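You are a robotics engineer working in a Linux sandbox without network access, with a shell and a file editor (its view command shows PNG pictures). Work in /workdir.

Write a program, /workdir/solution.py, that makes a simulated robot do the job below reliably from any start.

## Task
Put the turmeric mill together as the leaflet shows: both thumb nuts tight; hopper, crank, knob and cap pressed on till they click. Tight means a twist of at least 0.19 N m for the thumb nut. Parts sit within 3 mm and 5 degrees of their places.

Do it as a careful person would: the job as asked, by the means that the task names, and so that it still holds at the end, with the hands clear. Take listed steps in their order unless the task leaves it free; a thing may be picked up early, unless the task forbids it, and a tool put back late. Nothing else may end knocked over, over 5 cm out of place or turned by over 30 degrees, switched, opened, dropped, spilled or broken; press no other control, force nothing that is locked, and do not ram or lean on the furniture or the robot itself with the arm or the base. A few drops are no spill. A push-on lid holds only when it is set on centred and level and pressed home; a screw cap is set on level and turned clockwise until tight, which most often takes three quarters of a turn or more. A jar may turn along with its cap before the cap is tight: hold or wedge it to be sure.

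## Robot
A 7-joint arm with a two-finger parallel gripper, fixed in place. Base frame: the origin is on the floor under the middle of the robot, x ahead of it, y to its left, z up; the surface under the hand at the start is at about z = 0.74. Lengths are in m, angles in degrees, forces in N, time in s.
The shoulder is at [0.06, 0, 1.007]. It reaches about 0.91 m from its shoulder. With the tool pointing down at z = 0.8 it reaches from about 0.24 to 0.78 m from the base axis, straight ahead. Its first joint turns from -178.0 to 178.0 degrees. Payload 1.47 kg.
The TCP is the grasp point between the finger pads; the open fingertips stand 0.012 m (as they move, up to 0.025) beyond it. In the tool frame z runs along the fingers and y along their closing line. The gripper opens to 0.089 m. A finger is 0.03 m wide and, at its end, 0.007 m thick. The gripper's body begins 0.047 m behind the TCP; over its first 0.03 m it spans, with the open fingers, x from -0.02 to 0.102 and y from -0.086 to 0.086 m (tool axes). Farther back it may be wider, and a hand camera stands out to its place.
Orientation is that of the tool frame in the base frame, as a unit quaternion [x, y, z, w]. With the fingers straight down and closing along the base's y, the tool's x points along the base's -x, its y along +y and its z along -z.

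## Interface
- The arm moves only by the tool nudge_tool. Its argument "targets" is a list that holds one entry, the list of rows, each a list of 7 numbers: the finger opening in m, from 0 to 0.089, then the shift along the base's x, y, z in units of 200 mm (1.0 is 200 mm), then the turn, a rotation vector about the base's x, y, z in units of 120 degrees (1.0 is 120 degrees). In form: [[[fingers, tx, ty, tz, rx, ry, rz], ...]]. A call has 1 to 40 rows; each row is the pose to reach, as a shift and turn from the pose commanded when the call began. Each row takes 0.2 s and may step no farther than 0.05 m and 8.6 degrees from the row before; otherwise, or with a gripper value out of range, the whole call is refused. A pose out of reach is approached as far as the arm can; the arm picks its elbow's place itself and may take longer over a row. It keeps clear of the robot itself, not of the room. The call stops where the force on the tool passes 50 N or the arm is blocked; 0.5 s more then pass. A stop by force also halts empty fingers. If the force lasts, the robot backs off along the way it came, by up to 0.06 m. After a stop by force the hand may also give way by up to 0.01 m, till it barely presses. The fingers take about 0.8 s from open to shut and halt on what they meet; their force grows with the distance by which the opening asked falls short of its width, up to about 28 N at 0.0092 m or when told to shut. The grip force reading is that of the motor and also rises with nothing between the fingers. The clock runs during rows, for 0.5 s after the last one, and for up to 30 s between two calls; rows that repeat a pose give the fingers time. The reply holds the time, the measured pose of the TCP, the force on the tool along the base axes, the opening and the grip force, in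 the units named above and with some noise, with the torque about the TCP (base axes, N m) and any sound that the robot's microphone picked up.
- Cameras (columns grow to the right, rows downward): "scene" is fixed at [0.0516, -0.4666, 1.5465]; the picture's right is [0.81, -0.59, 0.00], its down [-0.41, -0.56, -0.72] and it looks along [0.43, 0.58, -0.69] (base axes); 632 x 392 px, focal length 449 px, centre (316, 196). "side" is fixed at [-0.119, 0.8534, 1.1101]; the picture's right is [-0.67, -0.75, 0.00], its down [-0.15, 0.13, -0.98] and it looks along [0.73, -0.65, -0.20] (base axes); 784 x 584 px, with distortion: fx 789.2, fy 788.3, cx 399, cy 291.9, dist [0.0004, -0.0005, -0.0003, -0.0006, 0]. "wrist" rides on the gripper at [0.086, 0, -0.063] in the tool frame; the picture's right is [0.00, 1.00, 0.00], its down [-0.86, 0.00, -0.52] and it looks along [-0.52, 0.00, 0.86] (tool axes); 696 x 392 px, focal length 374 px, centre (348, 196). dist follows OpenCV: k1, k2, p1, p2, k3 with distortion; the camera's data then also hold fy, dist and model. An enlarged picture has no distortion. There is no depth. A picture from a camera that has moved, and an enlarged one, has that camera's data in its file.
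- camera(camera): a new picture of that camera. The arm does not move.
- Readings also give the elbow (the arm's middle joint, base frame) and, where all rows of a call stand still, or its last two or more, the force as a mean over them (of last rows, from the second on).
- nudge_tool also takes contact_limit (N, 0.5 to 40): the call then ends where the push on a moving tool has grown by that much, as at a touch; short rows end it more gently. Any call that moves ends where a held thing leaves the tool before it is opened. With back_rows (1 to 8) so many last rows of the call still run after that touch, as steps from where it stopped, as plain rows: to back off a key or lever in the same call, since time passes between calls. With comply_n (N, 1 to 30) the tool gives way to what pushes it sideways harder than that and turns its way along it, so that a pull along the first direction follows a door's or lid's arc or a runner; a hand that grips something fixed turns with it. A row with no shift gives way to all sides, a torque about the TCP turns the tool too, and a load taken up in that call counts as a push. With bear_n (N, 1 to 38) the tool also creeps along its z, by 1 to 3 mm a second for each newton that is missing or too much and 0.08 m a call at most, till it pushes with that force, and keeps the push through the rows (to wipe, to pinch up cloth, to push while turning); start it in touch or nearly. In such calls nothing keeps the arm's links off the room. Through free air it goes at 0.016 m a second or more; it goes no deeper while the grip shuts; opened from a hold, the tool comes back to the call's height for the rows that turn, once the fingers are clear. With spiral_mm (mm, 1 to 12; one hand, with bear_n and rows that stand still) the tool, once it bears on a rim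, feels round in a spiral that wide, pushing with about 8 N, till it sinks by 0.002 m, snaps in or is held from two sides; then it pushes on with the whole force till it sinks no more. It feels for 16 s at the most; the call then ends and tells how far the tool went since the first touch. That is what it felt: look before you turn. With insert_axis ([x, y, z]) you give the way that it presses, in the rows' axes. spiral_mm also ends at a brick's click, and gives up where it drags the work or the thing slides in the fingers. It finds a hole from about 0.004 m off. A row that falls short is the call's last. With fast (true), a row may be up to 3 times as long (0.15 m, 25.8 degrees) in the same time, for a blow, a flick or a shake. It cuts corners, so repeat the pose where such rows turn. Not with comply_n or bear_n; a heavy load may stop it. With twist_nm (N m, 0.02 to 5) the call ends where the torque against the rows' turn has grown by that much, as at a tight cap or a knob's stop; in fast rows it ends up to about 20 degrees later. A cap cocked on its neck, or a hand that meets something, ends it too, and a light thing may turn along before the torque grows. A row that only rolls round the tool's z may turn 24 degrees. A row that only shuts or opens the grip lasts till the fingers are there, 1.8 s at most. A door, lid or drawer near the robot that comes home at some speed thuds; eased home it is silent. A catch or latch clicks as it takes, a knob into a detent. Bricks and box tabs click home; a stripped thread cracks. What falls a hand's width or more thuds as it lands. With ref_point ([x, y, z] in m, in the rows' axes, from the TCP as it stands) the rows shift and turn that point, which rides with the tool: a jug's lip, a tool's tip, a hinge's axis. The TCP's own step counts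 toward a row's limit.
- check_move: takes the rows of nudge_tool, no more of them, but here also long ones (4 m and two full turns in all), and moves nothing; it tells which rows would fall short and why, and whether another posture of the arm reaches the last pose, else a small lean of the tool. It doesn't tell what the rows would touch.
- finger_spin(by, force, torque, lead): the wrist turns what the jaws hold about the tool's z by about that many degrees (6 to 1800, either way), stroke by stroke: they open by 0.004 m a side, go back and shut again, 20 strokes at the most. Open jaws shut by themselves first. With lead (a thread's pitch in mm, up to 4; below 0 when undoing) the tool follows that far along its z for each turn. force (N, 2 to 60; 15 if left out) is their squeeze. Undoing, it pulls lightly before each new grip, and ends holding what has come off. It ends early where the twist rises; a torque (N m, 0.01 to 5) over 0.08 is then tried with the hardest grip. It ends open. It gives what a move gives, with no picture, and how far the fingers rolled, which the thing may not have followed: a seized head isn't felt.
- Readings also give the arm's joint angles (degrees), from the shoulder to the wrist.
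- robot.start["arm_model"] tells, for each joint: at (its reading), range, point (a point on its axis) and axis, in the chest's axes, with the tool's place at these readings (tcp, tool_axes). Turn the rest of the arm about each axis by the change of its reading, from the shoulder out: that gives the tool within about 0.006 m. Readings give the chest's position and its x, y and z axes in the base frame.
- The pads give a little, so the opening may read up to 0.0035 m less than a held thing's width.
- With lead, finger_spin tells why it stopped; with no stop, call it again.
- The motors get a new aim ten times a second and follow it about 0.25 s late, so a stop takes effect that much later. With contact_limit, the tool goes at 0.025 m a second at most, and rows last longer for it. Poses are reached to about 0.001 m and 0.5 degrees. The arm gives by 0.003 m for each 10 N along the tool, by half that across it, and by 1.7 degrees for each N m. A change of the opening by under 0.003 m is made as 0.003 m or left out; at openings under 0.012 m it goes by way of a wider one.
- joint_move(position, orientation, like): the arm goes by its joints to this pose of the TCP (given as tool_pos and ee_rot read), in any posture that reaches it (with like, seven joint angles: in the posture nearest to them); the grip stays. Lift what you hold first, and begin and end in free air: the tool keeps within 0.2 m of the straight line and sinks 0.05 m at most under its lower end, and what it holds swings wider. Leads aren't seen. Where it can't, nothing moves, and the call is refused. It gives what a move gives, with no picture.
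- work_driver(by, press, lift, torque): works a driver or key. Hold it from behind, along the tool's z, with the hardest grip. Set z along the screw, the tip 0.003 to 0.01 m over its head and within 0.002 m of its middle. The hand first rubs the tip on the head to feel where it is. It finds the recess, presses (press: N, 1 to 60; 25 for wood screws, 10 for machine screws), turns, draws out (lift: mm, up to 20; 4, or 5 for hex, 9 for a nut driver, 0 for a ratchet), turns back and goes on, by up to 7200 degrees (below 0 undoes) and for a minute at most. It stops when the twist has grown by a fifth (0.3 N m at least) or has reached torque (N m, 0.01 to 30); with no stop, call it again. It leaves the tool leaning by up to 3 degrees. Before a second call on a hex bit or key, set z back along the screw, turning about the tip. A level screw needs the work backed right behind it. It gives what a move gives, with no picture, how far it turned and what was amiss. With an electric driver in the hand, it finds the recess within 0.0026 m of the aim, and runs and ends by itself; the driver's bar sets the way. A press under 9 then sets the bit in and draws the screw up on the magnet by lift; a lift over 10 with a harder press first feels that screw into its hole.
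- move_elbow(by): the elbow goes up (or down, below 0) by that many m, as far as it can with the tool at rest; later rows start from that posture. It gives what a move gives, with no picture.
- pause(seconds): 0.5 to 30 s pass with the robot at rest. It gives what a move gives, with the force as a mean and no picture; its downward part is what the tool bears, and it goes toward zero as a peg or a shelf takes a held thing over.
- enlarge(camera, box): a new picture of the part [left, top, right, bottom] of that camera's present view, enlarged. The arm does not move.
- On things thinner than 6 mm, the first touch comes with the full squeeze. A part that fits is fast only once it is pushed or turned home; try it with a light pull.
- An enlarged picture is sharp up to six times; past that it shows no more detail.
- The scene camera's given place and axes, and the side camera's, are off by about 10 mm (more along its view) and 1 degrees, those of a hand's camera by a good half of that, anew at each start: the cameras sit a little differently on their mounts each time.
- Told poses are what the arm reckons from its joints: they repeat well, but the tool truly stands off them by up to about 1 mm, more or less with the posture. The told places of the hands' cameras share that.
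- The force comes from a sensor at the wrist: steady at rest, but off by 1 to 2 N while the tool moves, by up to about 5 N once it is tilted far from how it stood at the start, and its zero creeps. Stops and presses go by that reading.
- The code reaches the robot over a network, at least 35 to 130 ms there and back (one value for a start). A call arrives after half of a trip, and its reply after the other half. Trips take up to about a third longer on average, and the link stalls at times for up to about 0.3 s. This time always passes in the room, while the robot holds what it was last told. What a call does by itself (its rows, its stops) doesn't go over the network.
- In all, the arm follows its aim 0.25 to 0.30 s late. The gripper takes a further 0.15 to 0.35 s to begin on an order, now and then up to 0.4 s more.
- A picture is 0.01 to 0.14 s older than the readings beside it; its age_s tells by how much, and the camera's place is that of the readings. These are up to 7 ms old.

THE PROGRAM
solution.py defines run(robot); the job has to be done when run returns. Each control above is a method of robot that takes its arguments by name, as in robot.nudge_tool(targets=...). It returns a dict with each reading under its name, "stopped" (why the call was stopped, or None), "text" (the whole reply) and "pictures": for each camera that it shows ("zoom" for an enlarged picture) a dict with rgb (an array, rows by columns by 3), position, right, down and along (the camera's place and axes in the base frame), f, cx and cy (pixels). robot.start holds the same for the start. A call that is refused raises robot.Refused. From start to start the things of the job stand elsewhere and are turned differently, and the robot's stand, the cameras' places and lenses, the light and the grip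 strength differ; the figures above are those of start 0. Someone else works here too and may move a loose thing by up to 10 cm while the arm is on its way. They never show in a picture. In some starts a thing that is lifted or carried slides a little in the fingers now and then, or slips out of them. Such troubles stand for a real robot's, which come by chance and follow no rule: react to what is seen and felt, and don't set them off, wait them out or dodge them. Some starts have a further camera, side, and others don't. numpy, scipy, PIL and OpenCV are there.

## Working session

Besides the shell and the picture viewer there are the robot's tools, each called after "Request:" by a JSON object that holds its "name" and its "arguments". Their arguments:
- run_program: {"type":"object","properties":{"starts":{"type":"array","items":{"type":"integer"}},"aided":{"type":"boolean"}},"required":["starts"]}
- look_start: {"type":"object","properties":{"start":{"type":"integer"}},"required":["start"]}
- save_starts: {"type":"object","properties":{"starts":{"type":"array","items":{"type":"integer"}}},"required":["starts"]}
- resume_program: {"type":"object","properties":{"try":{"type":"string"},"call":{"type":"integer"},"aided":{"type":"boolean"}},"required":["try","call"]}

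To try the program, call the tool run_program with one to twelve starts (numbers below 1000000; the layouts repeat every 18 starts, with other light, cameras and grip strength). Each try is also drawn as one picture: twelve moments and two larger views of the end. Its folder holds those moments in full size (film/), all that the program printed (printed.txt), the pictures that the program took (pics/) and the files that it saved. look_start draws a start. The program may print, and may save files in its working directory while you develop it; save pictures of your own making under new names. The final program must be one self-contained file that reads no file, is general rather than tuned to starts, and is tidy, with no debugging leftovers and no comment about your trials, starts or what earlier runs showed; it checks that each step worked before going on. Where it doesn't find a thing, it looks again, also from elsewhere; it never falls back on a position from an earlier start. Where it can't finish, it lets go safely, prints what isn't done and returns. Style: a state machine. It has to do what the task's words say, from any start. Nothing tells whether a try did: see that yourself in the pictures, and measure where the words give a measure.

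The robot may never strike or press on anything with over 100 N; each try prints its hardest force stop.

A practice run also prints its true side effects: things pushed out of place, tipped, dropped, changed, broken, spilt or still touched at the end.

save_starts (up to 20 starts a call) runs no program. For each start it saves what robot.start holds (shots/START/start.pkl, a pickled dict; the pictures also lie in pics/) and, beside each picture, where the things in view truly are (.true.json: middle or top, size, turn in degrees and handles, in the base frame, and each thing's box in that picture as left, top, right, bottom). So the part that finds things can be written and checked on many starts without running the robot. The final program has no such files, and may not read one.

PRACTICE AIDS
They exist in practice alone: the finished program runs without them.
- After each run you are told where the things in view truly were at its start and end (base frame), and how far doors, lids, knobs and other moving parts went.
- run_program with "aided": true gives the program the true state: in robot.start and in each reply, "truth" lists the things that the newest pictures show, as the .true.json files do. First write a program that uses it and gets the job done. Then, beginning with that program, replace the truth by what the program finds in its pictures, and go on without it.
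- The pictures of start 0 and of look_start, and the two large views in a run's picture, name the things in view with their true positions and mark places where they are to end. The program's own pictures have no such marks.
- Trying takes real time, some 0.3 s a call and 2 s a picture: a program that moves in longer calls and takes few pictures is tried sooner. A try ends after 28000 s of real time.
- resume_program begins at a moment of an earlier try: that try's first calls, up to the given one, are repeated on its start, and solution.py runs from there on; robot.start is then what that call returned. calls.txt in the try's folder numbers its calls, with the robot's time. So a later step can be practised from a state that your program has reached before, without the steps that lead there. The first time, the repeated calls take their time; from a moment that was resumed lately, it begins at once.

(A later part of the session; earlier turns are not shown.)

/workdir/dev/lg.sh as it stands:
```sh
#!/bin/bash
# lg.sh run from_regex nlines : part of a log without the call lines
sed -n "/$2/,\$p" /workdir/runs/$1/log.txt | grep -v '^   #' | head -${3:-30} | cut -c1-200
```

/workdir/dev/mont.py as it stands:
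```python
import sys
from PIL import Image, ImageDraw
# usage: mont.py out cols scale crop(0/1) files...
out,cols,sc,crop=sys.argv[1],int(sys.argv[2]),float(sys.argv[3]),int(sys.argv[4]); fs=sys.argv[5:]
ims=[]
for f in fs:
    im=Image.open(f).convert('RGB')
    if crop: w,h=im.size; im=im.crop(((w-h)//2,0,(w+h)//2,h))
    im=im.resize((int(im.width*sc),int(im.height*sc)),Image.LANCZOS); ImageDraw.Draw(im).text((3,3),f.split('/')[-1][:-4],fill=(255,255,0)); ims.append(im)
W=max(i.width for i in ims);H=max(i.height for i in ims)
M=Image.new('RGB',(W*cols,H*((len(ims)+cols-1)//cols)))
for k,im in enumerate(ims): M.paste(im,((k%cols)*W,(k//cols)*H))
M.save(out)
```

```bash
cd /workdir; cat dev/p2_parts.py dev/p6_bench.py
```

```text
# ---------------------------------------------------------------- the mill and its parts
# The mill's axes, as the leaflet's reader sees it: x to the right, y to the back, z up from the table.

POST_X = 50
PIN_X = 66


def mill_shape():
    pieces = [box(-68.6, 68.6, -47.4, 47.4, 0.8, 9.8), box(-31, 31, 31.4, 36, 9.8, 21.8),
              Turned([(53.9, 27), (80, 27), (80, 24.5), (87.1, 24.5), (88, 23.6)]),
              hexagon(37, 62, 87.2, cut=True), hexagon(39, 87.9, 88, cut=True),
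              bore(5.35, 66.3, 66.4), bore(7.35, 66.3, 66.4)]
    for side in (-1, 1):
        pieces += [Turned([(9.8, 8), (133.6, 8), (133.6, 3), (157, 3), (158, 2)], (side * POST_X, 0)),
                   box(side * 28.8 - 2.1, side * 28.8 + 2.1, -39.5, 31.4, 9.8, 17.3),
                   box(side * 34.5 - 8.5, side * 34.5 + 8.5, -6.8, 6.8, 57, 72.9)]
        pieces += [Turned([(9.8, 4.1), (10.6, 4.1)], (side * 59.2, y)) for y in (-37.1, 37.1)]
    return Shape(*pieces)


def leaflet_shape():
    shape = Shape(box(-211, 211, 0, 2, 0, 297), box(-202, 202, -0.01, 0, 7.5, 93), *LEAFLET_PLAN.pieces)
    shape.hull = MM * np.array([(x, 0, z) for x in np.linspace(-211, 211, 43) for z in np.linspace(0, 297, 31)])
    return shape


def tube(profile, radius):
    return Shape(Turned(profile), bore(radius, profile[0][0], profile[-1][0]))


@dataclass(frozen=True)
class Hold:
    """Where the jaws take a part (mm): about this point, reaching dip below it, turned by a multiple of step.

    Jaws that come askew by some degrees turn the part to their own line as they shut.
    """
    point: tuple
    width: float
    dip: float
    spin: float = 0
    step: float = 15
    askew: float = 0


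@dataclass(frozen=True)
class Kind:
    """A kind of part. The first hold is the one for fitting it; period is the turn after which it looks the same.

    tilts are the angles of its axis from the vertical at which it can rest, the one that it comes in first.
    """
    name: str
    colour: str
    shape: Shape
    holds: tuple = ()
    period: float = 0
    tilts: tuple = (0, 90, 180)

    def stance(self, tilt):
        return resting(self.shape, turn([0, tilt, 0]), np.zeros(3))


def resting(shape, R, spot):
    """The pose of a shape with this attitude whose middle is over a spot of the table."""
    middle = R @ shape.middle
    return Pose(spot - [middle[0], middle[1], 0 if R[2, 2] > 0.9999 else (shape.hull @ R[2]).min()], R)


MILL = Kind("mill", "green", mill_shape())
LEAFLET_PLAN = Shape(box(98, 179.5, -0.01, 0, 24.5, 79.4))
LEAFLET_STANCE = Pose([0, 0, 2 * MM], turn([-30, 0, 0]))
LEAFLET = Kind("leaflet", "green", leaflet_shape())
HOLDER = Kind("spindle holder", "wood", Shape(box(-34, 34, -34, 34, 0, 4), box(-21.5, 21.5, -21.5, 21.5, 4, 29.3),
                                              bore(6, 4, 29.3)), period=90, tilts=(0,))
RING_BURR = Kind("ring burr", "dark", Shape(hexagon(36, 0, 34), bore(13.4, 0, 34)),
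                 (Hold((0, 0, 29), 36, 7, 90, 60),), period=60)
SCOOP = Kind("scoop", "wood", Shape(Block(-26.1, -21.2, -30, 30, 0, 33.6, 2), Block(21.2, 26.1, -30, 30, 0, 33.6, 2),
                                    Block(-26.1, 26.1, -30, -26, 0, 33.6, 2), Block(-26.1, 26.1, 26, 30, 0, 33.6, 2),
                                    Block(-7.1, 7.1, -72.2, -28, 12.8, 26.9, 3.5), box(-21.2, 21.2, -26, 26, 2, 2.4)),
             (Hold((0, -54, 20), 14, 8, 90, 180), Hold((0, 0, 24), 52, 10, 90, 180), Hold((0, 0, 31), 60, 2.5, 0, 180)),
             period=360)
SPINDLE = Kind("spindle", "steel", Shape(Turned([(0, 4), (1, 5), (119.5, 5), (119.5, 3.5), (128, 3.5), (129, 2.5)])),
               (Hold((0, 0, 100), 10, 14),), tilts=(90,))
SPACER = Kind("spacer", "brass", tube([(0.3, 8), (11.7, 8)], 5.35), (Hold((0, 0, 6), 16, 4),), tilts=(0, 90))
CONE_BURR = Kind("cone burr", "dark", tube([(0, 12.2), (16, 8), (27, 8)], 5.35), (Hold((0, 0, 22), 16, 5),),
                 tilts=(0, 99, 180))
AUGER = Kind("auger", "orange", Shape(Turned([(0, 7.9), (20, 7.9)]), Turned([(3, 10.5), (16.5, 10.5)]), bore(5.8, 0, 20)),
             (Hold((0, 0, 10), 21, 7),), tilts=(0, 90))
HOPPER = Kind("hopper", "brass", Shape(Turned([(0, 28), (16.5, 28), (35, 37), (43.7, 37)]),
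                                       Turned([(0, 24.9), (16.5, 24.9), (33, 34.1), (43.7, 34.1)], cut=True)),
              (Hold((0, 0, 39), 74, 5),), tilts=(0, 76, 180))
BRIDGE = Kind("bridge", "green", Shape(box(-61.9, 61.9, -12.9, 12.9, 0.2, 9.7), bore(8.25, 0.2, 9.7),
                                       bore(3.35, 0.2, 9.7, (-POST_X, 0)), bore(3.35, 0.2, 9.7, (POST_X, 0))),
              tuple(Hold((0, 0, 5), 25.8, 3.5, 0, 180, askew) for askew in (0, -35, 35)), period=180, tilts=(0,))
BUSH = Kind("bush", "brass", tube([(0, 7.7), (8.9, 7.7), (8.9, 11.5), (17.6, 11.5)], 5.3), (Hold((0, 0, 13.5), 23, 3),),
            tilts=(0, 67, 90, 180))
THUMB_NUT = Kind("thumb nut", "dark", tube([(0, 7.5), (5.5, 7.5), (5.5, 13), (13.65, 12.25)], 3.4),
                 (Hold((0, 0, 9.5), 25.6, 4),), tilts=(0, 45, 90, 180))
FINENESS_RING = Kind("fineness ring", "steel", tube([(0.1, 17.5), (10.8, 17.25)], 5.55),
                     (Hold((0, 0, 5.5), 35.2, 3.5),), tilts=(0, 90))
CRANK = Kind("crank", "dark", Shape(Turned([(0.4, 11), (11.2, 11)]), box(9, 73.7, -7, 7, 0.6, 7.9), bore(5.25, 0.4, 11.2),
                                    Turned([(7.9, 4), (23.1, 4), (24.1, 3)], (PIN_X, 0))),
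             (Hold((0, 0, 6), 22, 4, 0, 180), Hold((PIN_X, 0, 16), 8, 7)), period=360, tilts=(0,))
CAP = Kind("cap", "red", Shape(Turned([(0.3, 9), (12.2, 9), (15, 7.2)], smooth=True), bore(3.9, 0.3, 9)),
           (Hold((0, 0, 7), 18, 4),))
KNOB = Kind("knob", "wood", Shape(Turned([(0, 9), (15, 9), (20.8, 13), (29.8, 13), (34.7, 10.5), (38, 5.5)], smooth=True),
                                  bore(4.7, 0, 15)),
            (Hold((0, 0, 26), 26, 9),), tilts=(90, 79, 0))


@dataclass(frozen=True)
class Press:
    """Where the fingertips press a part home (mm): this high over its foot, and this far to the front of its axis."""
    top: float
    opening: float = 0
    front: float = 0
    lean: float = 0


@dataclass(frozen=True)
class Peg:
    """The end of a part that others are slipped over, and where its top should be (mm). It has some play."""
    owner: Kind
    shape: Shape
    top: tuple


SPINDLE_END = Peg(SPINDLE, Shape(Turned([(-15, 5), (-9.5, 5), (-9.5, 3.5), (-1, 3.5), (0, 2.5)])), (0, 0, 185))
CRANK_PIN = Peg(CRANK, Shape(Turned([(-16.2, 4), (-1, 4), (0, 3)])), (PIN_X, 0, 188))


@dataclass(frozen=True, eq=False)
class Job:
    """One part of the leaflet. Heights are those of the part's foot over the table, in mm.

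    The part meets the mill at entry and is let go at release. yaws are the hand's, in the mill's axes.
    """
    kind: Kind
    seat: tuple
    entry: float
    release: float
    peg: Peg = None
    yaws: tuple = (0, 180)
    leans: tuple = (0, 10, 20)
    press: Press = None


JOBS = [
    Job(RING_BURR, (0, 0, 62), 88, 67, yaws=(30, 150, 210, 330)),
    Job(SCOOP, (0, 0.8, 10), 10, 10, yaws=(270,), leans=(15, 25)),
    Job(SPINDLE, (0, 0, 56), 96, 56, yaws=(0, 180, 270), leans=(0, 10, 20, 30, 40)),
    Job(SPACER, (0, 0, 68), 185, 120, SPINDLE_END),
    Job(CONE_BURR, (0, 0, 80), 185, 105, SPINDLE_END),
    Job(AUGER, (0, 0, 107), 185, 119, SPINDLE_END),
    Job(HOPPER, (0, 0, 80), 185, 88, press=Press(44.5, front=37, lean=25)),
    Job(BRIDGE, (0, 0, 134), 185, 134, SPINDLE_END),
    Job(BUSH, (0, 0, 135), 185, 135, SPINDLE_END),
    Job(THUMB_NUT, (-POST_X, 0, 144), 158, 149, leans=(0,)),
    Job(THUMB_NUT, (POST_X, 0, 144), 158, 149, leans=(0,)),
    Job(FINENESS_RING, (0, 0, 153), 185, 153, SPINDLE_END),
    Job(CRANK, (0, 0, 164), 185, 165, SPINDLE_END, yaws=(180, 0), press=Press(12, opening=12)),
    Job(CAP, (0, 0, 176.5), 185, 177, SPINDLE_END, press=Press(15)),
    Job(KNOB, (PIN_X, 0, 172), 188, 173, CRANK_PIN, yaws=(0, 180, 270), press=Press(38)),
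]


def quarter_turns(kind, tilt):
    """How often a part has to be turned and put down till it stands upright. The spindle is turned in the hand."""
    return 0 if kind is SPINDLE else round(tilt / 90)


@dataclass(eq=False)
class Thing:
    """Something on the table or on the mill, and how surely it was seen."""
    kind: Kind
    pose: Pose
    score: float = 1.0
    loose: bool = True

    @property
    def shape(self):
        return self.kind.shape

    @property
    def points(self):
        return self.pose.outer(self.shape.hull)

    @property
    def middle(self):
        return self.pose.outer(self.shape.middle)

    @property
    def tilt(self):
        return angle_between(self.pose.axis, UP)

    @property
    def turns(self):
        """Whether a turn about the vertical shows."""
        return bool(self.kind.period) or abs(self.pose.axis[2]) < 0.9

    @property
    def quarter_turns(self):
        return quarter_turns(self.kind, self.tilt)

    def at(self, pose):
        return Thing(self.kind, pose, self.score)


# ---------------------------------------------------------------- what is where

# Points of the table that the hand looks at, each with the hand's yaw and lean.
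OVERVIEWS = [(0.5, 0.38, -160, 20), (0.76, 0.36, -160, 40), (0.78, 0.03, -180, 40),
             (0.76, -0.28, -200, 40), (0.5, -0.26, -200, 20), (0.5, 0.06, -180, 20)]
OTHER_OVERVIEWS = [(0.42, -0.38, -110, 15), (0.7, -0.42, -110, 25), (0.72, -0.05, -110, 20), (0.44, -0.05, -90, 15),
                   (0.44, 0.18, -270, 15), (0.74, 0.18, -250, 20), (0.66, 0.48, -240, 25), (0.4, 0.48, -240, 15)]


def on_bench(point):
    return 0.2 < point[0] < 1.0 and abs(point[1]) < 0.68


def overlap(a, b):
    """Whether two things would fill the same part of the table."""
    if np.linalg.norm((a.middle - b.middle)[:2]) > a.shape.size + b.shape.size:
        return False
    plans = [cv2.convexHull(np.float32(thing.points[:, :2] / MM)) for thing in (a, b)]
    return cv2.intersectConvexConvex(*plans)[0] > 0.25 * min(cv2.contourArea(plan) for plan in plans)


class Bench:
    """Keeps track of the mill and of the things around it."""

    LEAST_SCORE = 0.25
    SURE_SCORE = 0.62

    def __init__(self, arm, planner):
        self.arm, self.planner = arm, planner
        self.things = []
        self.mill = None
        self.surveyed = False
        self.table_z = TABLE_Z
        self.table_shade = None
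        self.clutter = np.empty((0, 3))
        self.wanted = Counter([HOLDER, *(job.kind for job in JOBS)])
        self.mistaken = []
        self.fallen = set()

    def points(self, *but):
        """Points on everything that the arm has to keep clear of."""
        return np.vstack([self.clutter] + [thing.points for thing in self.things if thing not in but])

    def screens(self, views, *but):
        """What may hide a thing in the views."""
        return [(thing.shape, thing.pose) for thing in self.things
                if thing not in but and any(view.shows(view.project(thing.points[::10])).any() for view in views)]

    def loose(self, kind):
        """The loose things of a kind, the surest first."""
        return sorted((thing for thing in self.things if thing.kind is kind and thing.loose), key=lambda t: -t.score)

    def fitted(self, kind):
        return next(thing for thing in self.things if thing.kind is kind and not thing.loose)

    def finder(self, view):
        screens = [(thing.shape, thing.pose) for thing in self.things if not thing.loose]
        return Finder(view, self.table_shade, self.table_z, screens)

    def stand_off(self, point, distance, attitudes, row=-6.0):
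        """Takes the empty hand to the first of the attitudes from which it sees a point. Tells if there was one."""
        boxes, points = hand_boxes(self.arm.opening), self.points()
        for yaw, lean in attitudes:
            tool = self.arm.facing(point, distance, tool_attitude(yaw, lean), row)
            if self.planner.posture(tool, boxes, points, 0.02) is not None:
                self.planner.travel(tool, boxes, points)
                return True
        return False

    def overview(self, stations):
        """Pictures of the table from high up."""
        self.arm.set_opening(WIDE_OPEN)
        return [self.arm.look() for x, y, yaw, lean in stations
                if self.stand_off(np.array([x, y, self.table_z]), 0.43, [(yaw, lean), (yaw, lean + 10)], row=0)]

    def survey(self):
        """Finds the mill, the leaflet and the parts, and measures how the hand camera sits."""
        views, found = [], []
        for stations in (OVERVIEWS, OTHER_OVERVIEWS):
            views += self.overview(stations)
            self.table_shade = np.median(np.vstack([shades(view)[60:260:4, 150:550:4].reshape(-1, 3) for view in views]), 0)
            found = [claim for view in views for claim in
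                     self.finder(view).search(MILL.shape, MILL.colour, Pose(), range(-146, -33, 8), on_bench)]
            if any(score > self.LEAST_SCORE for score, _ in found):
                break
        else:
            raise Setback("the mill is not to be seen")
        self.mill = Thing(MILL, max(found, key=lambda claim: claim[0])[1], loose=False)
        self.things = [self.mill]
        self.find_leaflet(views)
        self.calibrate()
        self.find_leaflet(views)
        self.take_stock(views)
        self.find_clutter(views)
        self.surveyed = True

    def find_leaflet(self, views):
        """The leaflet is known by its picture of the mill from above."""
        self.things = [thing for thing in self.things if thing.kind is not LEAFLET]
        found = [(0.0, None)]
        for finder in map(self.finder, views):
            for score, pose in finder.search(LEAFLET_PLAN, LEAFLET.colour, LEAFLET_STANCE, range(-138, -41, 8), on_bench):
                if score > 0.1:
                    found.append(fit([finder.view], LEAFLET.shape, pose, (20, 20, 0, 0, 0, 10), (12, 8, 5, 3, 2),
                                     finder.screens)[::-1])
        support, pose = max(found, key=lambda claim: claim[0])
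        if support > 0.4:
            self.things.append(Thing(LEAFLET, pose, support, loose=False))

    def calibrate(self):
        """Looks at the mill from all round, and finds the camera's mount with which these views agree."""
        arm, mill, views, sightings = self.arm, self.mill, [], []
        for yaw, lean in ((-90, 0), (-130, 35), (-180, 5), (-230, 35), (-270, 0), (-180, 45)):
            if self.stand_off(mill.pose.outer([0, 0, 0.06]), 0.3, [(yaw, lean), (yaw, lean + 10)]):
                views.append(arm.look())
                finder = Finder(views[-1], self.table_shade, self.table_z)
                found = finder.search(MILL.shape, MILL.colour, Pose(), mill.pose.yaw + np.arange(-3, 4, 3),
                                      lambda point: np.linalg.norm((point - mill.middle)[:2]) < 0.07)
                pose = max(found, key=lambda claim: claim[0], default=(0, mill.pose))[1]
                pose, support = fit(views[-1:], MILL.shape, pose, (10, 10, 10, 1, 1, 2), (6, 5, 4, 3, 2, 1.5, 1, 0.7),
                                    finder.screens)
                if support > 0.45:
                    sightings.append((views[-1].told, views[-1].camera.inverse() @ pose))
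        if len(sightings) < 3:
            raise Setback("the mill is not plain enough in the pictures")

        def placed(x):
            return Pose(x[:3] * MM, turn(x[3:6])), upright(mill.pose.p + x[6:9] * MM, mill.pose.yaw + x[9])

        def misses(x):
            mount, pose = placed(x)
            marks = MILL.shape.hull[::400]
            gaps = [(told @ mount @ seen).outer(marks) - pose.outer(marks) for told, seen in sightings]
            return np.r_[np.ravel(gaps) / MM, x[:3] / 10, x[3:6], x[8] / 2]

        mount, pose = placed(least_squares(misses, np.zeros(10), loss="soft_l1").x)
        arm.mount.p, arm.mount.R = mount.p, mount.R
        mill.pose, mill.score = fit(views, MILL.shape, pose, (2, 2, 1, 0, 0, 1), (2, 1.2, 0.7, 0.5), mount=arm.mount)
        self.table_z = mill.pose.p[2]
        if mill.score < 0.4:
            raise Setback("the views of the mill do not agree")

    def claims(self, finder):
        """Yields every thing that a view might show."""
        for kind in +self.wanted:
            tilts = kind.tilts if kind in self.fallen else () if kind is SPINDLE else kind.tilts[:1]
            for tilt in tilts:
                yaws = range(0, (kind.period if tilt % 180 == 0 else 360) or 1, 10)
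                for score, pose in finder.search(kind.shape, kind.colour, kind.stance(tilt), yaws, on_bench):
                    yield Thing(kind, pose, score)

    def doubtful(self, claim):
        """Whether a claim lies among clutter, or where a like one has proved wrong."""
        like = [thing.points for thing in self.mistaken if thing.kind is claim.kind and abs(thing.tilt - claim.tilt) < 20]
        return cdist([claim.middle[:2]], np.vstack([self.clutter, *like])[:, :2]).min(initial=1.0) < 0.015

    def confirm(self, thing, finders):
        """Judges a known thing anew. It takes a near view to rule it out."""
        finders = [finder for finder in finders
                   if Outline(finder.view, thing.shape, thing.pose, self.screens([finder.view], thing)).share > 0.75]
        if finders:
            score, pose = max((finder.judge(thing.shape, thing.kind.colour, thing.pose, thing.turns) for finder in finders),
                              key=lambda verdict: verdict[0])
            if score > self.LEAST_SCORE or any(finder.view.pixel_size(thing.middle) < 0.7 * MM for finder in finders):
                thing.score, thing.pose = score, pose
            else:
                thing.score = min(thing.score, 0.4)

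    def take_stock(self, views, picky=True):
        """Brings the loose things up to date. Where two claims meet, or a kind has too many, the surer ones hold."""
        finders = [self.finder(view) for view in views]
        known = [thing for thing in self.things if thing.loose and not self.in_holder(thing)]
        for thing in known:
            self.confirm(thing, finders)
        claims = known + [claim for finder in finders for claim in self.claims(finder)]
        spindles = [thing for thing in self.things if self.in_holder(thing)]
        self.things = [thing for thing in self.things if not thing.loose]
        for claim in sorted(claims, key=lambda thing: -thing.score - 0.1 * (thing in known)):
            others = [thing for thing in self.things if thing.loose or thing is self.mill]
            if claim.score < self.LEAST_SCORE or any(overlap(claim, other) for other in others):
                continue
            surplus = len(self.loose(claim.kind)) >= self.wanted[claim.kind]
            if claim.score > self.SURE_SCORE or not (surplus or picky and claim not in known and self.doubtful(claim)):
                self.things.append(claim)
                self.clutter = self.clutter[cdist(self.clutter[:, :2], claim.points[::8, :2]).min(1) > 0.025]
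        if self.wanted[SPINDLE]:
            for holder in self.loose(HOLDER):
                self.look_into(holder, views, spindles)

    def look_into(self, holder, views, known):
        """Notes the spindle if it stands in the holder."""
        pose, screens = upright(holder.pose.p + 4 * MM * UP), self.screens(views)
        spindle = next((thing for thing in known if thing.pose.gap(pose)[0] < 4 * MM), Thing(SPINDLE, pose, 0))
        scores = [fit([view], SPINDLE.shape, pose, (2, 2, 0, 1, 1, 0), screens=screens)[1] for view in views
                  if Outline(view, SPINDLE.shape, pose, screens).share > 0.65]
        spindle.score = max(scores, default=spindle.score)
        if spindle.score > 0.35:
            self.things.append(spindle)

    @staticmethod
    def in_holder(thing):
        return thing.kind is SPINDLE and thing.loose and thing.tilt < 20

    def find_clutter(self, views):
        """Marks the room that is taken up by things which are no part of the job."""
        steps = np.arange(0.25, 1.0, 0.012), np.arange(-0.75, 0.75, 0.012), self.table_z + np.arange(0.01, 0.13, 0.02)
        grid = np.stack(np.meshgrid(*steps, indexing="ij"), -1)
        seen, filled = np.zeros(grid.shape[:3], bool), np.ones(grid.shape[:3], bool)
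        for finder in map(self.finder, views):
            odd = np.uint8((finder.strength > 0.25) | (np.abs(finder.contrast) > 0.3))
            odd = widened(cv2.morphologyEx(odd, cv2.MORPH_OPEN, np.ones((3, 3))), 6)
            pixels = finder.view.project(grid)
            shown = finder.view.shows(pixels) & (finder.view.sample(finder.free, pixels) > 0.5)
            seen |= shown
            filled &= ~shown | (finder.view.sample(odd, pixels) > 0)
        filled[:, :, 0] &= seen[:, :, 0]
        points = grid[np.logical_and.accumulate(filled, 2)]
        self.clutter = points[cdist(points[:, :2], self.points()[::8, :2]).min(1) > 0.06]

    def searches(self, point):
        """Yields ever more views: those at hand, of the table about a point from three sides, and of all of it."""
        if point is not None:
            yield []
            self.arm.set_opening(WIDE_OPEN)
            point = np.array([point[0], point[1], self.table_z])
            outward = heading(point - self.arm.kinematics.shoulder) - 180
            for side in (0, 80, -80):
                if self.stand_off(point, 0.36, [(outward + side, lean) for lean in (20, 35, 45)]):
                    yield [self.arm.look()]
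        yield self.overview(OVERVIEWS)
        yield self.overview(OTHER_OVERVIEWS)

    def view_of(self, part, side):
        """An enlarged picture of a part on the mill, from the near side, the far side or the front."""
        yaws = sorted((self.mill.pose.yaw + yaw for yaw in (0, 180)),
                      key=lambda yaw: abs(wrap(yaw - tilt_and_yaw(self.arm.aim.R)[1])))
        leans = (15,) if part.kind in (SPACER, CONE_BURR) else (-15, 0) if part.pose.p[2] > self.table_z + 0.13 else (0,)
        attitudes = list(itertools.product((yaws, yaws[::-1], [self.mill.pose.yaw - 90, *yaws])[side], leans))
        if not any(self.stand_off(part.middle, distance, attitudes) for distance in (0.2, 0.26, 0.33)):
            raise Setback(f"the {part.kind.name} cannot be looked at")
        return self.arm.look(part.middle, 1.2 * part.shape.size + 0.03)

    def locate(self, part, views, rises):
        """Fits a part on the mill, at its seat's height or, with several views, at any. Returns its pose and support."""
        slack = (3, 3, 3 * (len(views) > 1), 0.5, 0.5, 2 * part.turns)
        fits = [fit(views, part.shape, part.pose.shifted(rise * MM * UP), slack, screens=self.screens(views, part),
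                    pivot=np.zeros(3)) for rise in rises]
        return max(fits, key=lambda result: result[1] - min(20 * result[0].gap(part.pose)[0], 0.15))

    def measure(self, part, highest):
        """Where a part sits on the mill, up to so many mm over its seat; None if it is not to be made out.

        One view will do if it shows the part in its seat. Otherwise more are taken, which tell its height too.
        """
        views = [self.view_of(part, 0)]
        pose, support = self.locate(part, views, [0])
        if support > 0.45 and pose.gap(part.pose)[0] < 1.5 * MM:
            return pose
        for side in (1, 2):
            views.append(self.view_of(part, side))
            pose, support = self.locate(part, views, np.arange(0, highest + 4, 4))
            if support > 0.45:
                return pose
        return None

    def sway(self, peg, mill, load):
        """How far a peg's top stands from its place; nothing if it is not plain to see."""
        top = mill.outer(np.array(peg.top) * MM)
        view = self.arm.look(top - 0.01 * UP, 0.06)
        screens = [*self.screens([view], self.fitted(peg.owner)), load]
        found = [(0.5, 0, np.zeros(3))]
        for x, y in itertools.product(np.linspace(-7.5, 7.5, 7) * MM, repeat=2):
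            pose, support = fit([view], peg.shape, Pose(top + [x, y, 0]), (2, 2, 0, 0, 0, 0), (2, 1.2, 0.7, 0.5), screens)
            if support > 0.5 and Outline(view, peg.shape, pose, screens).share > 0.55:
                found.append((support - 8 * np.linalg.norm(pose.p - top), len(found), pose.p - top))
        return max(found)[2]

    def find_knob(self):
        """Where on its circle the crank's knob stands, or None."""
        knob, axis = self.fitted(KNOB), self.mill.pose.p
        view = self.view_of(knob, 0)
        for angles in (range(-4, 5, 4), range(-40, 41, 4)):
            screens = self.screens([view], knob, self.fitted(CRANK))
            pose, support = max((fit([view], knob.shape, knob.pose.turned(angle * UP, axis), (3, 3, 0, 0, 0, 0),
                                     screens=screens) for angle in angles), key=lambda result: result[1])
            if support > 0.55:
                return pose
            view = self.arm.look()
        return None

    def examine(self, thing):
        """Fits a thing at rest in an enlarged picture. Returns the share of its edges that is seen."""
        view = self.arm.look(thing.middle, 1.3 * thing.shape.size + 0.02)
        tip = 2 if self.in_holder(thing) else 0
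        thing.pose, support = fit([view], thing.shape, thing.pose, (5, 5, 0.3, tip, tip, 5 * thing.turns),
                                  screens=self.screens([view], thing))
        return support

    def free_spots(self, part, points):
        """Places within easy reach where a part can be put down, the nearest first."""
        lane = self.mill.pose.outer([[0, y, 0] for y in np.arange(-0.16, 0, 0.01)])[:, :2]
        spots = np.array([self.arm.kinematics.shoulder * [1, 1, 0] + self.table_z * UP + reach * level(angle)
                          for reach in np.arange(0.38, 0.62, 0.03) for angle in range(-45, 46, 3)])
        gaps = cdist(spots[:, :2], np.vstack([points[::2, :2], lane])).min(1) - part.shape.size / 2
        order = np.argsort(np.linalg.norm(spots - part.middle, axis=1) - 6 * np.minimum(gaps, 0.07))
        chosen = []
        for spot in spots[order][gaps[order] > 0.025]:
            if all(np.linalg.norm(spot - other) > 0.06 for other in chosen):
                chosen.append(spot)
        return chosen[:4]
```

```bash
cd /workdir; cat dev/p7_hand.py dev/p5_plan.py
```

```text
# ---------------------------------------------------------------- the part in the hand

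class Hand:
    """Takes one part at a time, and knows how it sits between the fingers."""

    def __init__(self, arm, planner, bench):
        self.arm, self.planner, self.bench = arm, planner, bench
        self.part = self.grip = self.grasp = None

    @property
    def pose(self):
        return self.arm.pose @ self.grasp

    @property
    def holds(self):
        return self.part is not None and self.arm.width > self.arm.opening + 2.5 * MM

    def check(self):
        if not self.holds:
            raise Setback(f"the {self.part.kind.name} slipped out of the fingers")

    def grasp_at(self, part, grip):
        """Comes down on a part from above it and grips it."""
        arm, tool = self.arm, grip.on(part)
        opening = arm.opening
        arm.line(tool.shifted(UP * (arm.aim.p[2] - tool.p[2] - 0.018)), rest=0)
        arm.line(tool, step=0.01, contact_limit=5)
        if arm.pose.gap(tool)[0] > 2.5 * MM:
            raise Setback(f"the fingers met something beside the {part.kind.name}")
        arm.set_opening(grip.width - 12 * MM)
        if abs(arm.width - grip.width) > 3.5 * MM:
            arm.set_opening(opening)
            raise Setback(f"what the fingers met is not as wide as the {part.kind.name}")
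        self.part, self.grip = part, grip
        self.grasp = grip.tool.inverse().shifted(arm.pose.inner(tool.p) * [1, 0, 1])
        self.bench.things.remove(part)
        part.loose = True

    def take(self, part, grip):
        """Grips a part and lifts it over the things that lie about."""
        self.grasp_at(part, grip)
        tops = [thing.points[:, 2].max() for thing in self.bench.things if thing.loose and thing.kind is not SPINDLE]
        rise = max([self.bench.table_z + 0.025, *tops]) + 0.012 - part.points[:, 2].min()
        tool = self.arm.aim
        rows = self.planner.ascent(tool, tool.p[2] + max(rise, 0.03)) or [tool.shifted(0.03 * UP)]
        self.arm.send([tool.shifted(0.01 * UP), *rows[1:], rows[-1]])
        self.check()

    def regard(self, suspicious=False):
        """Measures how the part sits in the fingers: as it was gripped, or else slid down and tipped."""
        shape, point = self.part.shape, self.grip.point
        view = self.arm.look(self.pose.outer(shape.middle), 1.3 * shape.size + 0.02)
        screens = self.bench.screens([view])
        axes = view.tool.R @ tool_attitude(0, self.grip.lean).T
        swivel = 3 if self.part.kind is CRANK else 0.1
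        before = view.tool @ self.grasp

        def fitted(start, across, down, pitch):
            pose, support = fit([view], shape, start, (across, 0.5, down, 0.1, pitch, swivel), screens=screens,
                                pivot=point, axes=axes)
            shift = (pose.outer(point) - before.outer(point)) / MM
            oddness = 0.04 * np.linalg.norm(shift[:2]) + max(0.05 * shift[2], -0.01 * shift[2])
            return support - oddness - 0.01 * min(pose.gap(before)[1], 8), np.linalg.norm(shift), pose

        # One picture hardly tells a shift across the fingers from one along them, so these are tried apart.
        merit, shift, pose = fitted(before, 2, 0, 0.3)
        if suspicious or shift > 1.1 or merit < 0.5:
            slid = [fitted(before.turned(pitch * axes[:, 1], before.outer(point)).shifted(-sag * MM * UP), 0.2, 3, 4)
                    for sag in (0, 4, 8) for pitch in (-14, -7, 0, 7, 14)]
            merit, shift, pose = max([(max(merit + 0.05 * (shift < 1.1), 0.45), shift, pose), *slid], key=lambda t: t[0])
        self.grasp = view.tool.inverse() @ pose
        return merit

    def carry(self, pose):
        """Brings the part to a pose through free air."""
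        self.planner.convey(pose @ self.grasp.inverse(), hand_boxes(self.arm.width), self.bench.points(),
                            (self.part.shape, self.grasp))
        self.check()

    def move(self, pose, **options):
        """Moves the part straight to a pose. Returns why it stopped, if it did."""
        stopped = self.arm.line(pose @ self.grasp.inverse(), **options)
        self.check()
        return stopped

    def follow(self, poses, **options):
        """Moves the part through poses that lie close together."""
        self.arm.send([pose @ self.grasp.inverse() for pose in (*poses, poses[-1])], **options)
        self.check()

    def let_go(self, rise):
        """Opens a little and rises. The part is noted where it was left."""
        part, part.pose = self.part, self.pose
        self.arm.set_opening(self.grip.width + 8 * MM)
        self.bench.things.append(part)
        self.part = None
        self.arm.shift(rise * UP, step=0.02)

# ---------------------------------------------------------------- planning moves and grips

ALL_LEANS = range(-40, 60, 5)


def hand_boxes(opening):
    """The hand as boxes in the tool's frame, for its half with positive y: low corner, high corner."""
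    tip, gap = tip_length(opening) / MM, opening / 2 / MM
    return MM * np.array([[-15, gap, tip - 8, 15, gap + 7, tip],
                          [-15, gap, tip - 38, 15, gap + 13, tip - 8],
                          [-15, 14, -50, 15, gap + 42, tip - 38],
                          [-20, -50, -77, 20, 50, tip - 72],
                          [-38, -55, -150, 38, 55, -72],
                          [-56, -30, -130, 0, 30, -78],
                          [20, -16, -120, 102, 16, -47]])


def finger_shape(opening):
    x0, y0, _, x1, y1, _ = hand_boxes(opening)[1] / MM
    tip = tip_length(opening) / MM
    return Shape(box(x0, x1, y0 - 0.5, y1, -50, tip), box(x0, x1, -y1, 0.5 - y0, -50, tip))


def lowest(boxes, tool):
    """The height of each box's lowest corner."""
    middle, half = (boxes[:, :3] + boxes[:, 3:]) / 2, (boxes[:, 3:] - boxes[:, :3]) / 2
    up = tool.R[2]
    return tool.p[2] + middle @ [up[0], -abs(up[1]), up[2]] - half @ np.abs(up)


def box_gap(boxes, Q):
    """The least distance between boxes and points, up to 0.05 m; negative for a point inside."""
    outside = np.maximum(boxes[:, None, :3] - Q, Q - boxes[:, None, 3:])
    return (np.linalg.norm(np.maximum(outside, 0), axis=2) + np.minimum(outside.max(2), 0)).min(initial=0.05)


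def room(boxes, tool, points):
    """The least distance between the hand and the points."""
    Q = tool.inner(points)
    Q = Q[(np.abs(Q) < [0.16, 0.14, 0.2]).all(1)]
    Q[:, 1] = np.abs(Q[:, 1])
    return box_gap(boxes, Q)


def clearance(tool, boxes, points, load):
    """How near the hand and its load (a shape and its pose in the hand, or None) come to the points or the table."""
    gap = min(room(boxes, tool, points), lowest(boxes, tool).min() - TABLE_Z)
    if load:
        shape, pose = load[0], tool @ load[1]
        gap = min(gap, box_gap(np.r_[shape.low, shape.high][None], pose.inner(points)),
                  pose.outer(shape.hull)[:, 2].min() - TABLE_Z)
    return gap


class Setback(Exception):
    """A step that did not go as planned."""


def grip_pose(point, width, dip, R):
    """The tool's pose with the point between the pads and the fingertips' lowest corner dip below it."""
    slope = R[2, 0]
    aside = np.clip(15 * slope, -10, 10) * MM
    depth = (dip - (15 * MM - abs(aside)) * abs(slope)) / -R[2, 2]
    return Pose(point + R @ [aside, 0, depth - tip_length(width)], R)


def closings(part, holds):
    """The holds on a part as it rests, each with the hand's yaws at which the jaws close level on it."""
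    if abs(part.pose.axis[2]) > 0.9:
        return [(hold, part.pose.yaw + np.arange(hold.spin, hold.spin + 360, hold.step)) for hold in holds]
    along = heading(part.pose.axis)
    ends = Hold(tuple(part.shape.middle / MM), np.ptp(part.points @ level(along)) / MM, 6)
    sideways = [(ends, (along - 90, along + 90))] if ends.width < 70 else []
    return [(holds[0], (along, along + 180)), *sideways]


@dataclass
class Grip:
    """One way to take a part. tool and point are in the part's frame."""
    tool: Pose
    point: np.ndarray
    width: float
    opening: float
    lean: float
    askew: float
    cost: float

    def on(self, part):
        """The tool's pose at a part that rests."""
        return (part.pose @ self.tool).turned(self.askew * UP, part.pose.outer(self.point))

    def leans_for(self, tilt):
        """The hand's leans at which the part's axis has this tilt (None: the one it had when it was taken)."""
        axis = tool_attitude(0, self.lean) @ self.tool.R[2]
        if tilt is None:
            return [self.lean]
        now = math.degrees(math.atan2(axis[0], axis[2]))
        leans = {round(self.lean + wrap(side * tilt - now), 1) for side in (-1, 1)}
        return [lean for lean in leans if -50 < lean < 60 and abs(axis[1]) < 0.3]


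class Planner:
    """Finds postures, grips and ways that keep the arm clear of given points."""

    LINK_RADIUS = 0.055

    def __init__(self, arm):
        self.arm, self.kinematics = arm, arm.kinematics

    def link_room(self, joints, points):
        links = self.kinematics.links(joints)
        gap = cdist(links, points[::3]).min(initial=1.0)
        return min(gap, links[:, 2].min() - TABLE_Z) - self.LINK_RADIUS

    def posture(self, tool, boxes, points, margin):
        """Joint angles for a pose in which all stays clear, or None."""
        if lowest(boxes[2:], tool).min() < TABLE_Z + 6 * MM or room(boxes, tool, points) < margin:
            return None
        joints = self.kinematics.solve(tool)
        return joints if joints is not None and self.link_room(joints, points) > 0.01 else None

    def ascent(self, tool, height):
        """Poses from this one up to a height, drawn in toward the shoulder as far as reach asks; or None."""
        inward = unit((self.kinematics.shoulder - tool.p) * [1, 1, 0])
        poses, drawn = [tool], 0.0
        for rise in np.linspace(0, height - tool.p[2], 1 + max(0, math.ceil((height - tool.p[2]) / 0.03)))[1:]:
            while self.kinematics.solve(tool.shifted(rise * UP + drawn * inward)) is None:
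                drawn += 0.01
                if drawn > rise / 2:
                    return None
            poses.append(tool.shifted(rise * UP + drawn * inward))
        return poses

    def strain(self, tool, opening, points, rise):
        """How awkward it is to come down to a pose from rise above it; None where the arm cannot."""
        boxes = hand_boxes(opening)
        joints = self.posture(tool, boxes, points, 2 * MM)
        if joints is None or self.kinematics.solve(tool.shifted(rise * UP)) is None:
            return None
        gap = min(room(boxes, tool.shifted(height * UP), points) for height in np.arange(0, rise, 0.015))
        if gap < 2 * MM:
            return None
        return abs(joints[6]) / 150 + (max(joints[3] - 140, 0) + max(20 - joints[5], 0)) / 20 + 12 * MM / min(gap, 0.03)

    def grips(self, part, holds, leans, points):
        """The ways in which the hand can take a part, the easiest first."""
        found = []
        for hold, yaws in closings(part, holds):
            point, width, askew = np.array(hold.point) * MM, hold.width * MM, math.radians(abs(hold.askew))
            if askew and cdist([part.middle], points).min() < part.shape.size / 2 + 5 * MM:
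                continue
            span = width / math.cos(askew) + 0.03 * math.tan(askew)
            dip = min(hold.dip * MM, part.pose.outer(point)[2] - part.points[:, 2].min() - 1.5 * MM)
            for yaw, lean in itertools.product(yaws, leans):
                tool = grip_pose(part.pose.outer(point), width, dip, tool_attitude(yaw, lean))
                if room(hand_boxes(width)[3:], tool, part.points) < 3 * MM:
                    continue
                for spare, cost in ((16 * MM, 0), (8 * MM, 1)):
                    grip = Grip(part.pose.inverse() @ tool, point, width, min(span + spare, WIDE_OPEN), lean, hold.askew,
                                cost + abs(lean) / 10 + 3 * (hold is not holds[0]))
                    strain = self.strain(grip.on(part), grip.opening, points, hover_height(part, tool))
                    if strain is not None:
                        grip.cost += strain
                        found.append(grip)
                        if strain < 2.5:
                            break
        return sorted(found, key=lambda grip: grip.cost)

    def swing_room(self, start, end, boxes, points, load):
        count = 2 + int(np.abs((end - start) * [1, 1, 1, 1, 0.5, 0.5, 0.25]).max() / 1.5)
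        least = 1.0
        for joints in np.linspace(start, end, count):
            tool = self.kinematics.forward(np.radians(joints))[0]
            least = min(least, clearance(tool, boxes, points, load), self.link_room(joints, points))
        return least

    def travel(self, goal, boxes, points, load=None):
        """Takes the tool to a pose: up as far as needed, across by the joints, and down."""
        arm = self.arm
        ways = []
        for height in min(arm.aim.p[2], goal.p[2]) + np.arange(0, 0.34, 0.03):
            up, down = self.ascent(arm.aim, height), self.ascent(goal, height)
            if up and down:
                start, end = self.kinematics.solve(up[-1]) if up[1:] else arm.joints, self.kinematics.solve(down[-1])
                if end is not None:
                    gaps = [clearance(pose, boxes, points, load) for leg in (up, down) for pose in leg
                            if np.linalg.norm((pose.p - leg[0].p)[:2]) > 0]
                    gap = min([self.swing_room(start, end, boxes, points, load), *gaps])
                    ways.append((gap, len(ways), up, down, end))
                    if ways[-1][0] > 0.03:
                        break
        if not ways or max(ways)[0] < 0.008:
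            raise Setback("no clear way for the arm")
        _, _, up, down, end = max(ways)
        stopped = (up[1:] and arm.send(up[1:])) or arm.swing(down[-1], end) or arm.send([*down[::-1], goal])
        if stopped:
            raise Setback(f"the arm was stopped on its way ({stopped})")

    @staticmethod
    def routes(start, goal, points):
        """Corners of ways between two places: up, across by way of a bend, up or down, and across again.

        Those come first that stay low and over bare table, where a fall does the least harm.
        """
        routes = []
        for z in start[2] + np.array([0, 0.03, 0.07, 0.12]):
            around = [goal + reach * level(angle) for reach in (0.11, 0.15) for angle in range(0, 360, 30)]
            for stage in around if goal[2] > z + 0.03 else [goal]:
                for aside in (0, 0.06, -0.06, 0.14, -0.14, 0.24, -0.24):
                    bend = (start + stage) / 2 + aside * level(heading(stage - start) + 90)
                    routes.append([start, *([x, y, z] for x, y, _ in (start, bend, stage)), stage, goal])
        routes = np.array(routes)
        legs = np.diff(routes, axis=1)
        marks = routes[:, :-1, None] + legs[:, :, None] * np.linspace(0.05, 0.95, 8)[:, None]
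        crowded = ramp(cKDTree(points[::3, :2]).query(marks[..., :2])[0], 0.06, 0.02)
        harm = ((marks[..., 2] - TABLE_Z) * (1 + 3 * crowded)).mean(2) * np.linalg.norm(legs, axis=2)
        return routes[np.argsort(harm.sum(1))]

    def rows_along(self, corners, start, goal):
        """Poses along a route. The hand turns on the way across, in the sense that its last joint allows."""
        yaws = [tilt_and_yaw(pose.R)[1] for pose in (start, goal)]
        middles = [heading(pose.p - self.kinematics.shoulder) - 180 for pose in (start, goal)]
        first, last = (middle + wrap(yaw - middle) for yaw, middle in zip(yaws, middles))
        tilt = turn_vector(turn([0, 0, first - last]) @ goal.R @ start.R.T)
        lengths = np.linalg.norm(np.diff(corners, axis=0), axis=1)
        shares = [0, 0, (lengths[1] + MM) / (lengths[1] + lengths[2] + 2 * MM), 1, 1, 1]
        rows = []
        for k, length in enumerate(lengths):
            angle = (shares[k + 1] - shares[k]) * (abs(last - first) + np.linalg.norm(tilt))
            count = math.ceil(max(length / 0.025, angle / 8))
            for gone in [*np.linspace(0, 1, count + 1)[1:], 1] if count else []:
                share = shares[k] + gone * (shares[k + 1] - shares[k])
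                rows.append(Pose(corners[k] + gone * (corners[k + 1] - corners[k]),
                                 turn([0, 0, share * (last - first)]) @ turn(share * tilt) @ start.R))
        return rows

    def passable(self, rows, boxes, points, load):
        """Whether the arm can follow the rows with everything clear. It may start and end in a narrow place."""
        ends = [(pose.p, clearance(pose, boxes, points, load) - MM) for pose in (self.arm.aim, rows[-1])]
        for pose in rows:
            margin = min(0.012, *(gap + max(np.linalg.norm(pose.p - p) - 0.07, 0) / 4 for p, gap in ends))
            if clearance(pose, boxes, points, load) < margin:
                return False
        before = self.arm.joints
        for pose in rows:
            joints = self.kinematics.solve(pose)
            if joints is None or abs(joints[6] - before[6]) > 90 or self.link_room(joints, points) < 0.01:
                return False
            before = joints
        return True

    def convey(self, goal, boxes, points, load):
        """Takes the tool and its load to a pose by the safest route that is open, else high over everything."""
        arm = self.arm
        for corners in self.routes(arm.aim.p, goal.p, points)[:400]:
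            rows = self.rows_along(corners, arm.aim, goal)
            if self.passable(rows, boxes, points, load):
                stopped = arm.send(rows)
                if stopped:
                    raise Setback(f"the arm was stopped on its way ({stopped})")
                break
        if np.any(np.array(arm.aim.gap(goal)) > (MM, 1)):
            self.travel(goal, boxes, points, load)


def hover_height(part, tool):
    """How far above its grip the hand stops to look at a part."""
    return part.points[:, 2].max() + 0.03 - lowest(hand_boxes(0.04), tool).min()
```

```bash
cd /workdir; grep -n "crank" runs/025_start6/log.txt | head -5; dev/lg.sh 025_start6 "lower_in crank" 70
```

```text
3:  stock + knob(0.71,-0.32,T90)0.83 ring burr(0.63,0.33)0.79 thumb nut(0.77,-0.24)0.78 bridge(0.52,-0.07)0.76 thumb nut(0.89,-0.22)0.76 bush(0.71,-0.15)0.69 spindle h(0.64,0.19)0.69 cap(0.43,-0.16)0.68 hopper(0.88,-0.10)0.64 spacer(0.70,0.28)0.64 auger(0.73,0.16)0.62 fineness (0.68,-0.44)0.60 scoop(0.45,0.07)0.59 crank(0.63,-0.15)0.58 cone burr(0.57,0.43)0.42 spindle(0.64,0.19)0.72 -  s001
162:== pick crank #373 t 910.7 [0.627, -0.177, 0.74] tilt 0 lean 0 cost 0.94 seat
165:  lower_in crank #382 t 924.3
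170:  measure crank 1 [0.78 0.86 0.  ] [-0.2 -0.  -0.5] 0.63 s063
171:  press crank #395 t 944.3
  lower_in crank #382 t 924.3
  route 6 41 z 68 cpu 0.42
  inhand [-0.06  0.34 -0.  ] [-0.  -0.   0.1] 0.69 [ -0.1   0.2 207.1] s061
  sight [  0.32   0.69 184.99] [0.59, 0.77] s062
  measure crank 1 [0.78 0.86 0.  ] [-0.2 -0.  -0.5] 0.63 s063
  press crank #395 t 944.3
  measure crank 1 [0.03 0.22 0.  ] [-0.1 -0.1 -0.6] 0.67 s064
== pick cap #408 t 961.3 [0.428, -0.164, 0.74] tilt 0 lean 0 cost 0.59 seat
  found [-0.08 -0.2   0.08] [0. 0. 0.] 0.85 s065
  lower_in cap #417 t 973.2
  route 1 33 z 69 cpu 0.12
  inhand [ 0.09  0.36 -0.  ] [ 0. -0. -0.] 0.88 [  0.4   0.3 207.3] s066
  sight [ -0.03   0.41 184.99] [0.6, 0.89] s067
  measure cap 1 [0.56 0.2  0.  ] [ 0.1  0.  -0. ] 0.78 s068
  press cap #429 t 989.5
  measure cap 1 [-0.19 -0.24  0.  ] [ 0.1 -0.   0. ] 0.93 s069
== pick knob #441 t 1004.4 [0.724, -0.329, 0.753] tilt 90 lean -35 cost 5.89 [ 0.59 -0.27  0.74]
  found [-0.06 -0.3   0.13] [ 0.  -0.  -0.2] 0.96 s070
  set_down knob #450 t 1017.7
  route 1 29 z 74 cpu 0.07
  inhand [-0.55  0.48  0.39] [ 0. -0.  0.] 0.85 [292.4 -80.7  14.6] s071
== pick knob #455 t 1028.8 [0.586, -0.268, 0.74] tilt 0 lean 0 cost 0.42 seat
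  found [ 0.08 -0.1   0.07] [0. 0. 0.] 0.86 s072
  lower_in knob #465 t 1042.9
  route 1 24 z 83 cpu 0.09
  inhand [-0.22  0.48 -0.  ] [-0.   0.1 -0. ] 0.8 [ 65.6  -0.5 209.8] s073
  sight [ 59.21   8.07 188.  ] [0.63, 0.64] s074
  measure knob 1 [0.87 0.04 0.  ] [ 0. -0.  0.] 0.42 s075
  measure knob 2 [0.71 0.51 0.49] [-0.  -0.1 -0. ] 0.28 s076
  measure knob 3 [ 0.19  0.45 -0.05] [-0.  -0.1 -0. ] 0.22 s077
  press knob #483 t 1066.3
!! recover the knob did not click #502 1093.7 [ 66.    0.2 240.1]
  measure knob 1 [0.2  0.62 0.  ] [-0.  0. -0.] 0.15 s078
  measure knob 2 [-0.02  0.52  0.4 ] [-0.  0. -0.] 0.27 s079
  measure knob 3 [0.11 0.4  0.48] [-0. -0. -0.] 0.22 s080
  press knob #512 t 1105.7
!! recover the knob did not click #531 1132.3 [ 65.4  -0.1 240. ]
  measure knob 1 [0.42 0.24 0.  ] [ 0.  0. -0.] 0.15 s081
  measure knob 2 [0.29 0.34 0.16] [-0.  0. -0.] 0.29 s082
  measure knob 3 [0.27 0.34 0.18] [-0.  0. -0.] 0.24 s083
  press knob #541 t 1144.2
!! recover the knob did not click #560 1170.8 [ 66.    0.2 240.4]
  measure knob 1 [ 0.63 -0.19  0.  ] [ 0. -0.  0.] 0.15 s084
  measure knob 2 [ 0.44  0.45 -0.16] [ 0. -0.  0.] 0.26 s085
  measure knob 3 [ 0.39  0.41 -0.06] [0. 0. 0.] 0.21 s086
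  press knob #570 t 1182.7
!! recover the knob did not click #589 1209.4 [ 65.7   0.4 239.8]
  measure knob 1 [-0.28 -0.3   0.  ] [-0.  0.  0.] 0.16 s087
  measure knob 2 [0.23 0.31 0.39] [0.  0.1 0. ] 0.25 s088
  measure knob 3 [0.24 0.21 0.37] [0.  0.1 0. ] 0.2 s089
  press knob #599 t 1221.4
!! recover the knob did not click #618 1247.9 [ 65.8   0.1 240.2]
  measure knob 1 [ 1.47 -0.65  0.  ] [0. 0. 0.] 0.16 s090
  measure knob 2 [0.54 0.07 0.31] [0.  0.1 0. ] 0.21 s091
  measure knob 3 [0.44 0.41 0.51] [0. 0. 0.] 0.2 s092
  press knob #628 t 1259.8
!! recover the knob did not click #647 1286.4 [ 65.8   0.3 240.2]
  measure knob 1 [-0.12 -0.11  0.  ] [0. 0. 0.] 0.17 s093
  measure knob 2 [-0.03  0.62 -0.63] [ 0.  -0.1 -0. ] 0.27 s094
  measure knob 3 [-0.01  0.6  -0.64] [ 0.  -0.1 -0. ] 0.22 s095
  press knob #657 t 1298.3
!! recover the knob did not click #676 1325.0 [ 65.5   0.2 240. ]
  measure knob 1 [-0.6   0.33  0.  ] [-0.  0. -0.] 0.12 s096
  measure knob 2 [-0.9   0.54 -0.9 ] [ 0.  0. -0.] 0.23 s097
  measure knob 3 [ 0.13  0.27 -0.19] [-0.  0. -0.] 0.21 s098
  press knob #686 t 1337.0
!! recover the knob did not click #705 1363.6 [ 66.3   0.3 240.4]
  measure knob 1 [-0.37 -0.48  0.  ] [ 0. -0.  0.] 0.12 s099
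  measure knob 2 [-0.86  0.86 -1.16] [-0.  -0.1  0. ] 0.27 s100
  measure knob 3 [-0.2   0.73 -0.23] [ 0.  -0.1 -0. ] 0.21 s101
```

```bash
cd /workdir; python3 dev/mont.py /tmp/m.jpg 3 0.6 0 runs/025_start6/s06[3479]*.jpg runs/025_start6/s07[345678]*.jpg; sed -n '/lower_in knob/,/press knob/p' runs/025_start6/log.txt | cut -c1-220
```

```text
  lower_in knob #465 t 1042.9
  route 1 24 z 83 cpu 0.09
  inhand [-0.22  0.48 -0.  ] [-0.   0.1 -0. ] 0.8 [ 65.6  -0.5 209.8] s073
  sight [ 59.21   8.07 188.  ] [0.63, 0.64] s074
   #471 nudge_ 6 t 1051.9 [ 62.8   4.9 173.2] F [-0.2  0.   1.2] w 26.0  
   #473 nudge_ t 1054.5 [ 63.    4.3 220.9] F [-0.2 -0.1  0.2] w 34.3  {'heard': 'thud'}
  measure knob 1 [0.87 0.04 0.  ] [ 0. -0.  0.] 0.42 s075
  measure knob 2 [0.71 0.51 0.49] [-0.  -0.1 -0. ] 0.28 s076
  measure knob 3 [ 0.19  0.45 -0.05] [-0.  -0.1 -0. ] 0.22 s077
  press knob #483 t 1066.3
```

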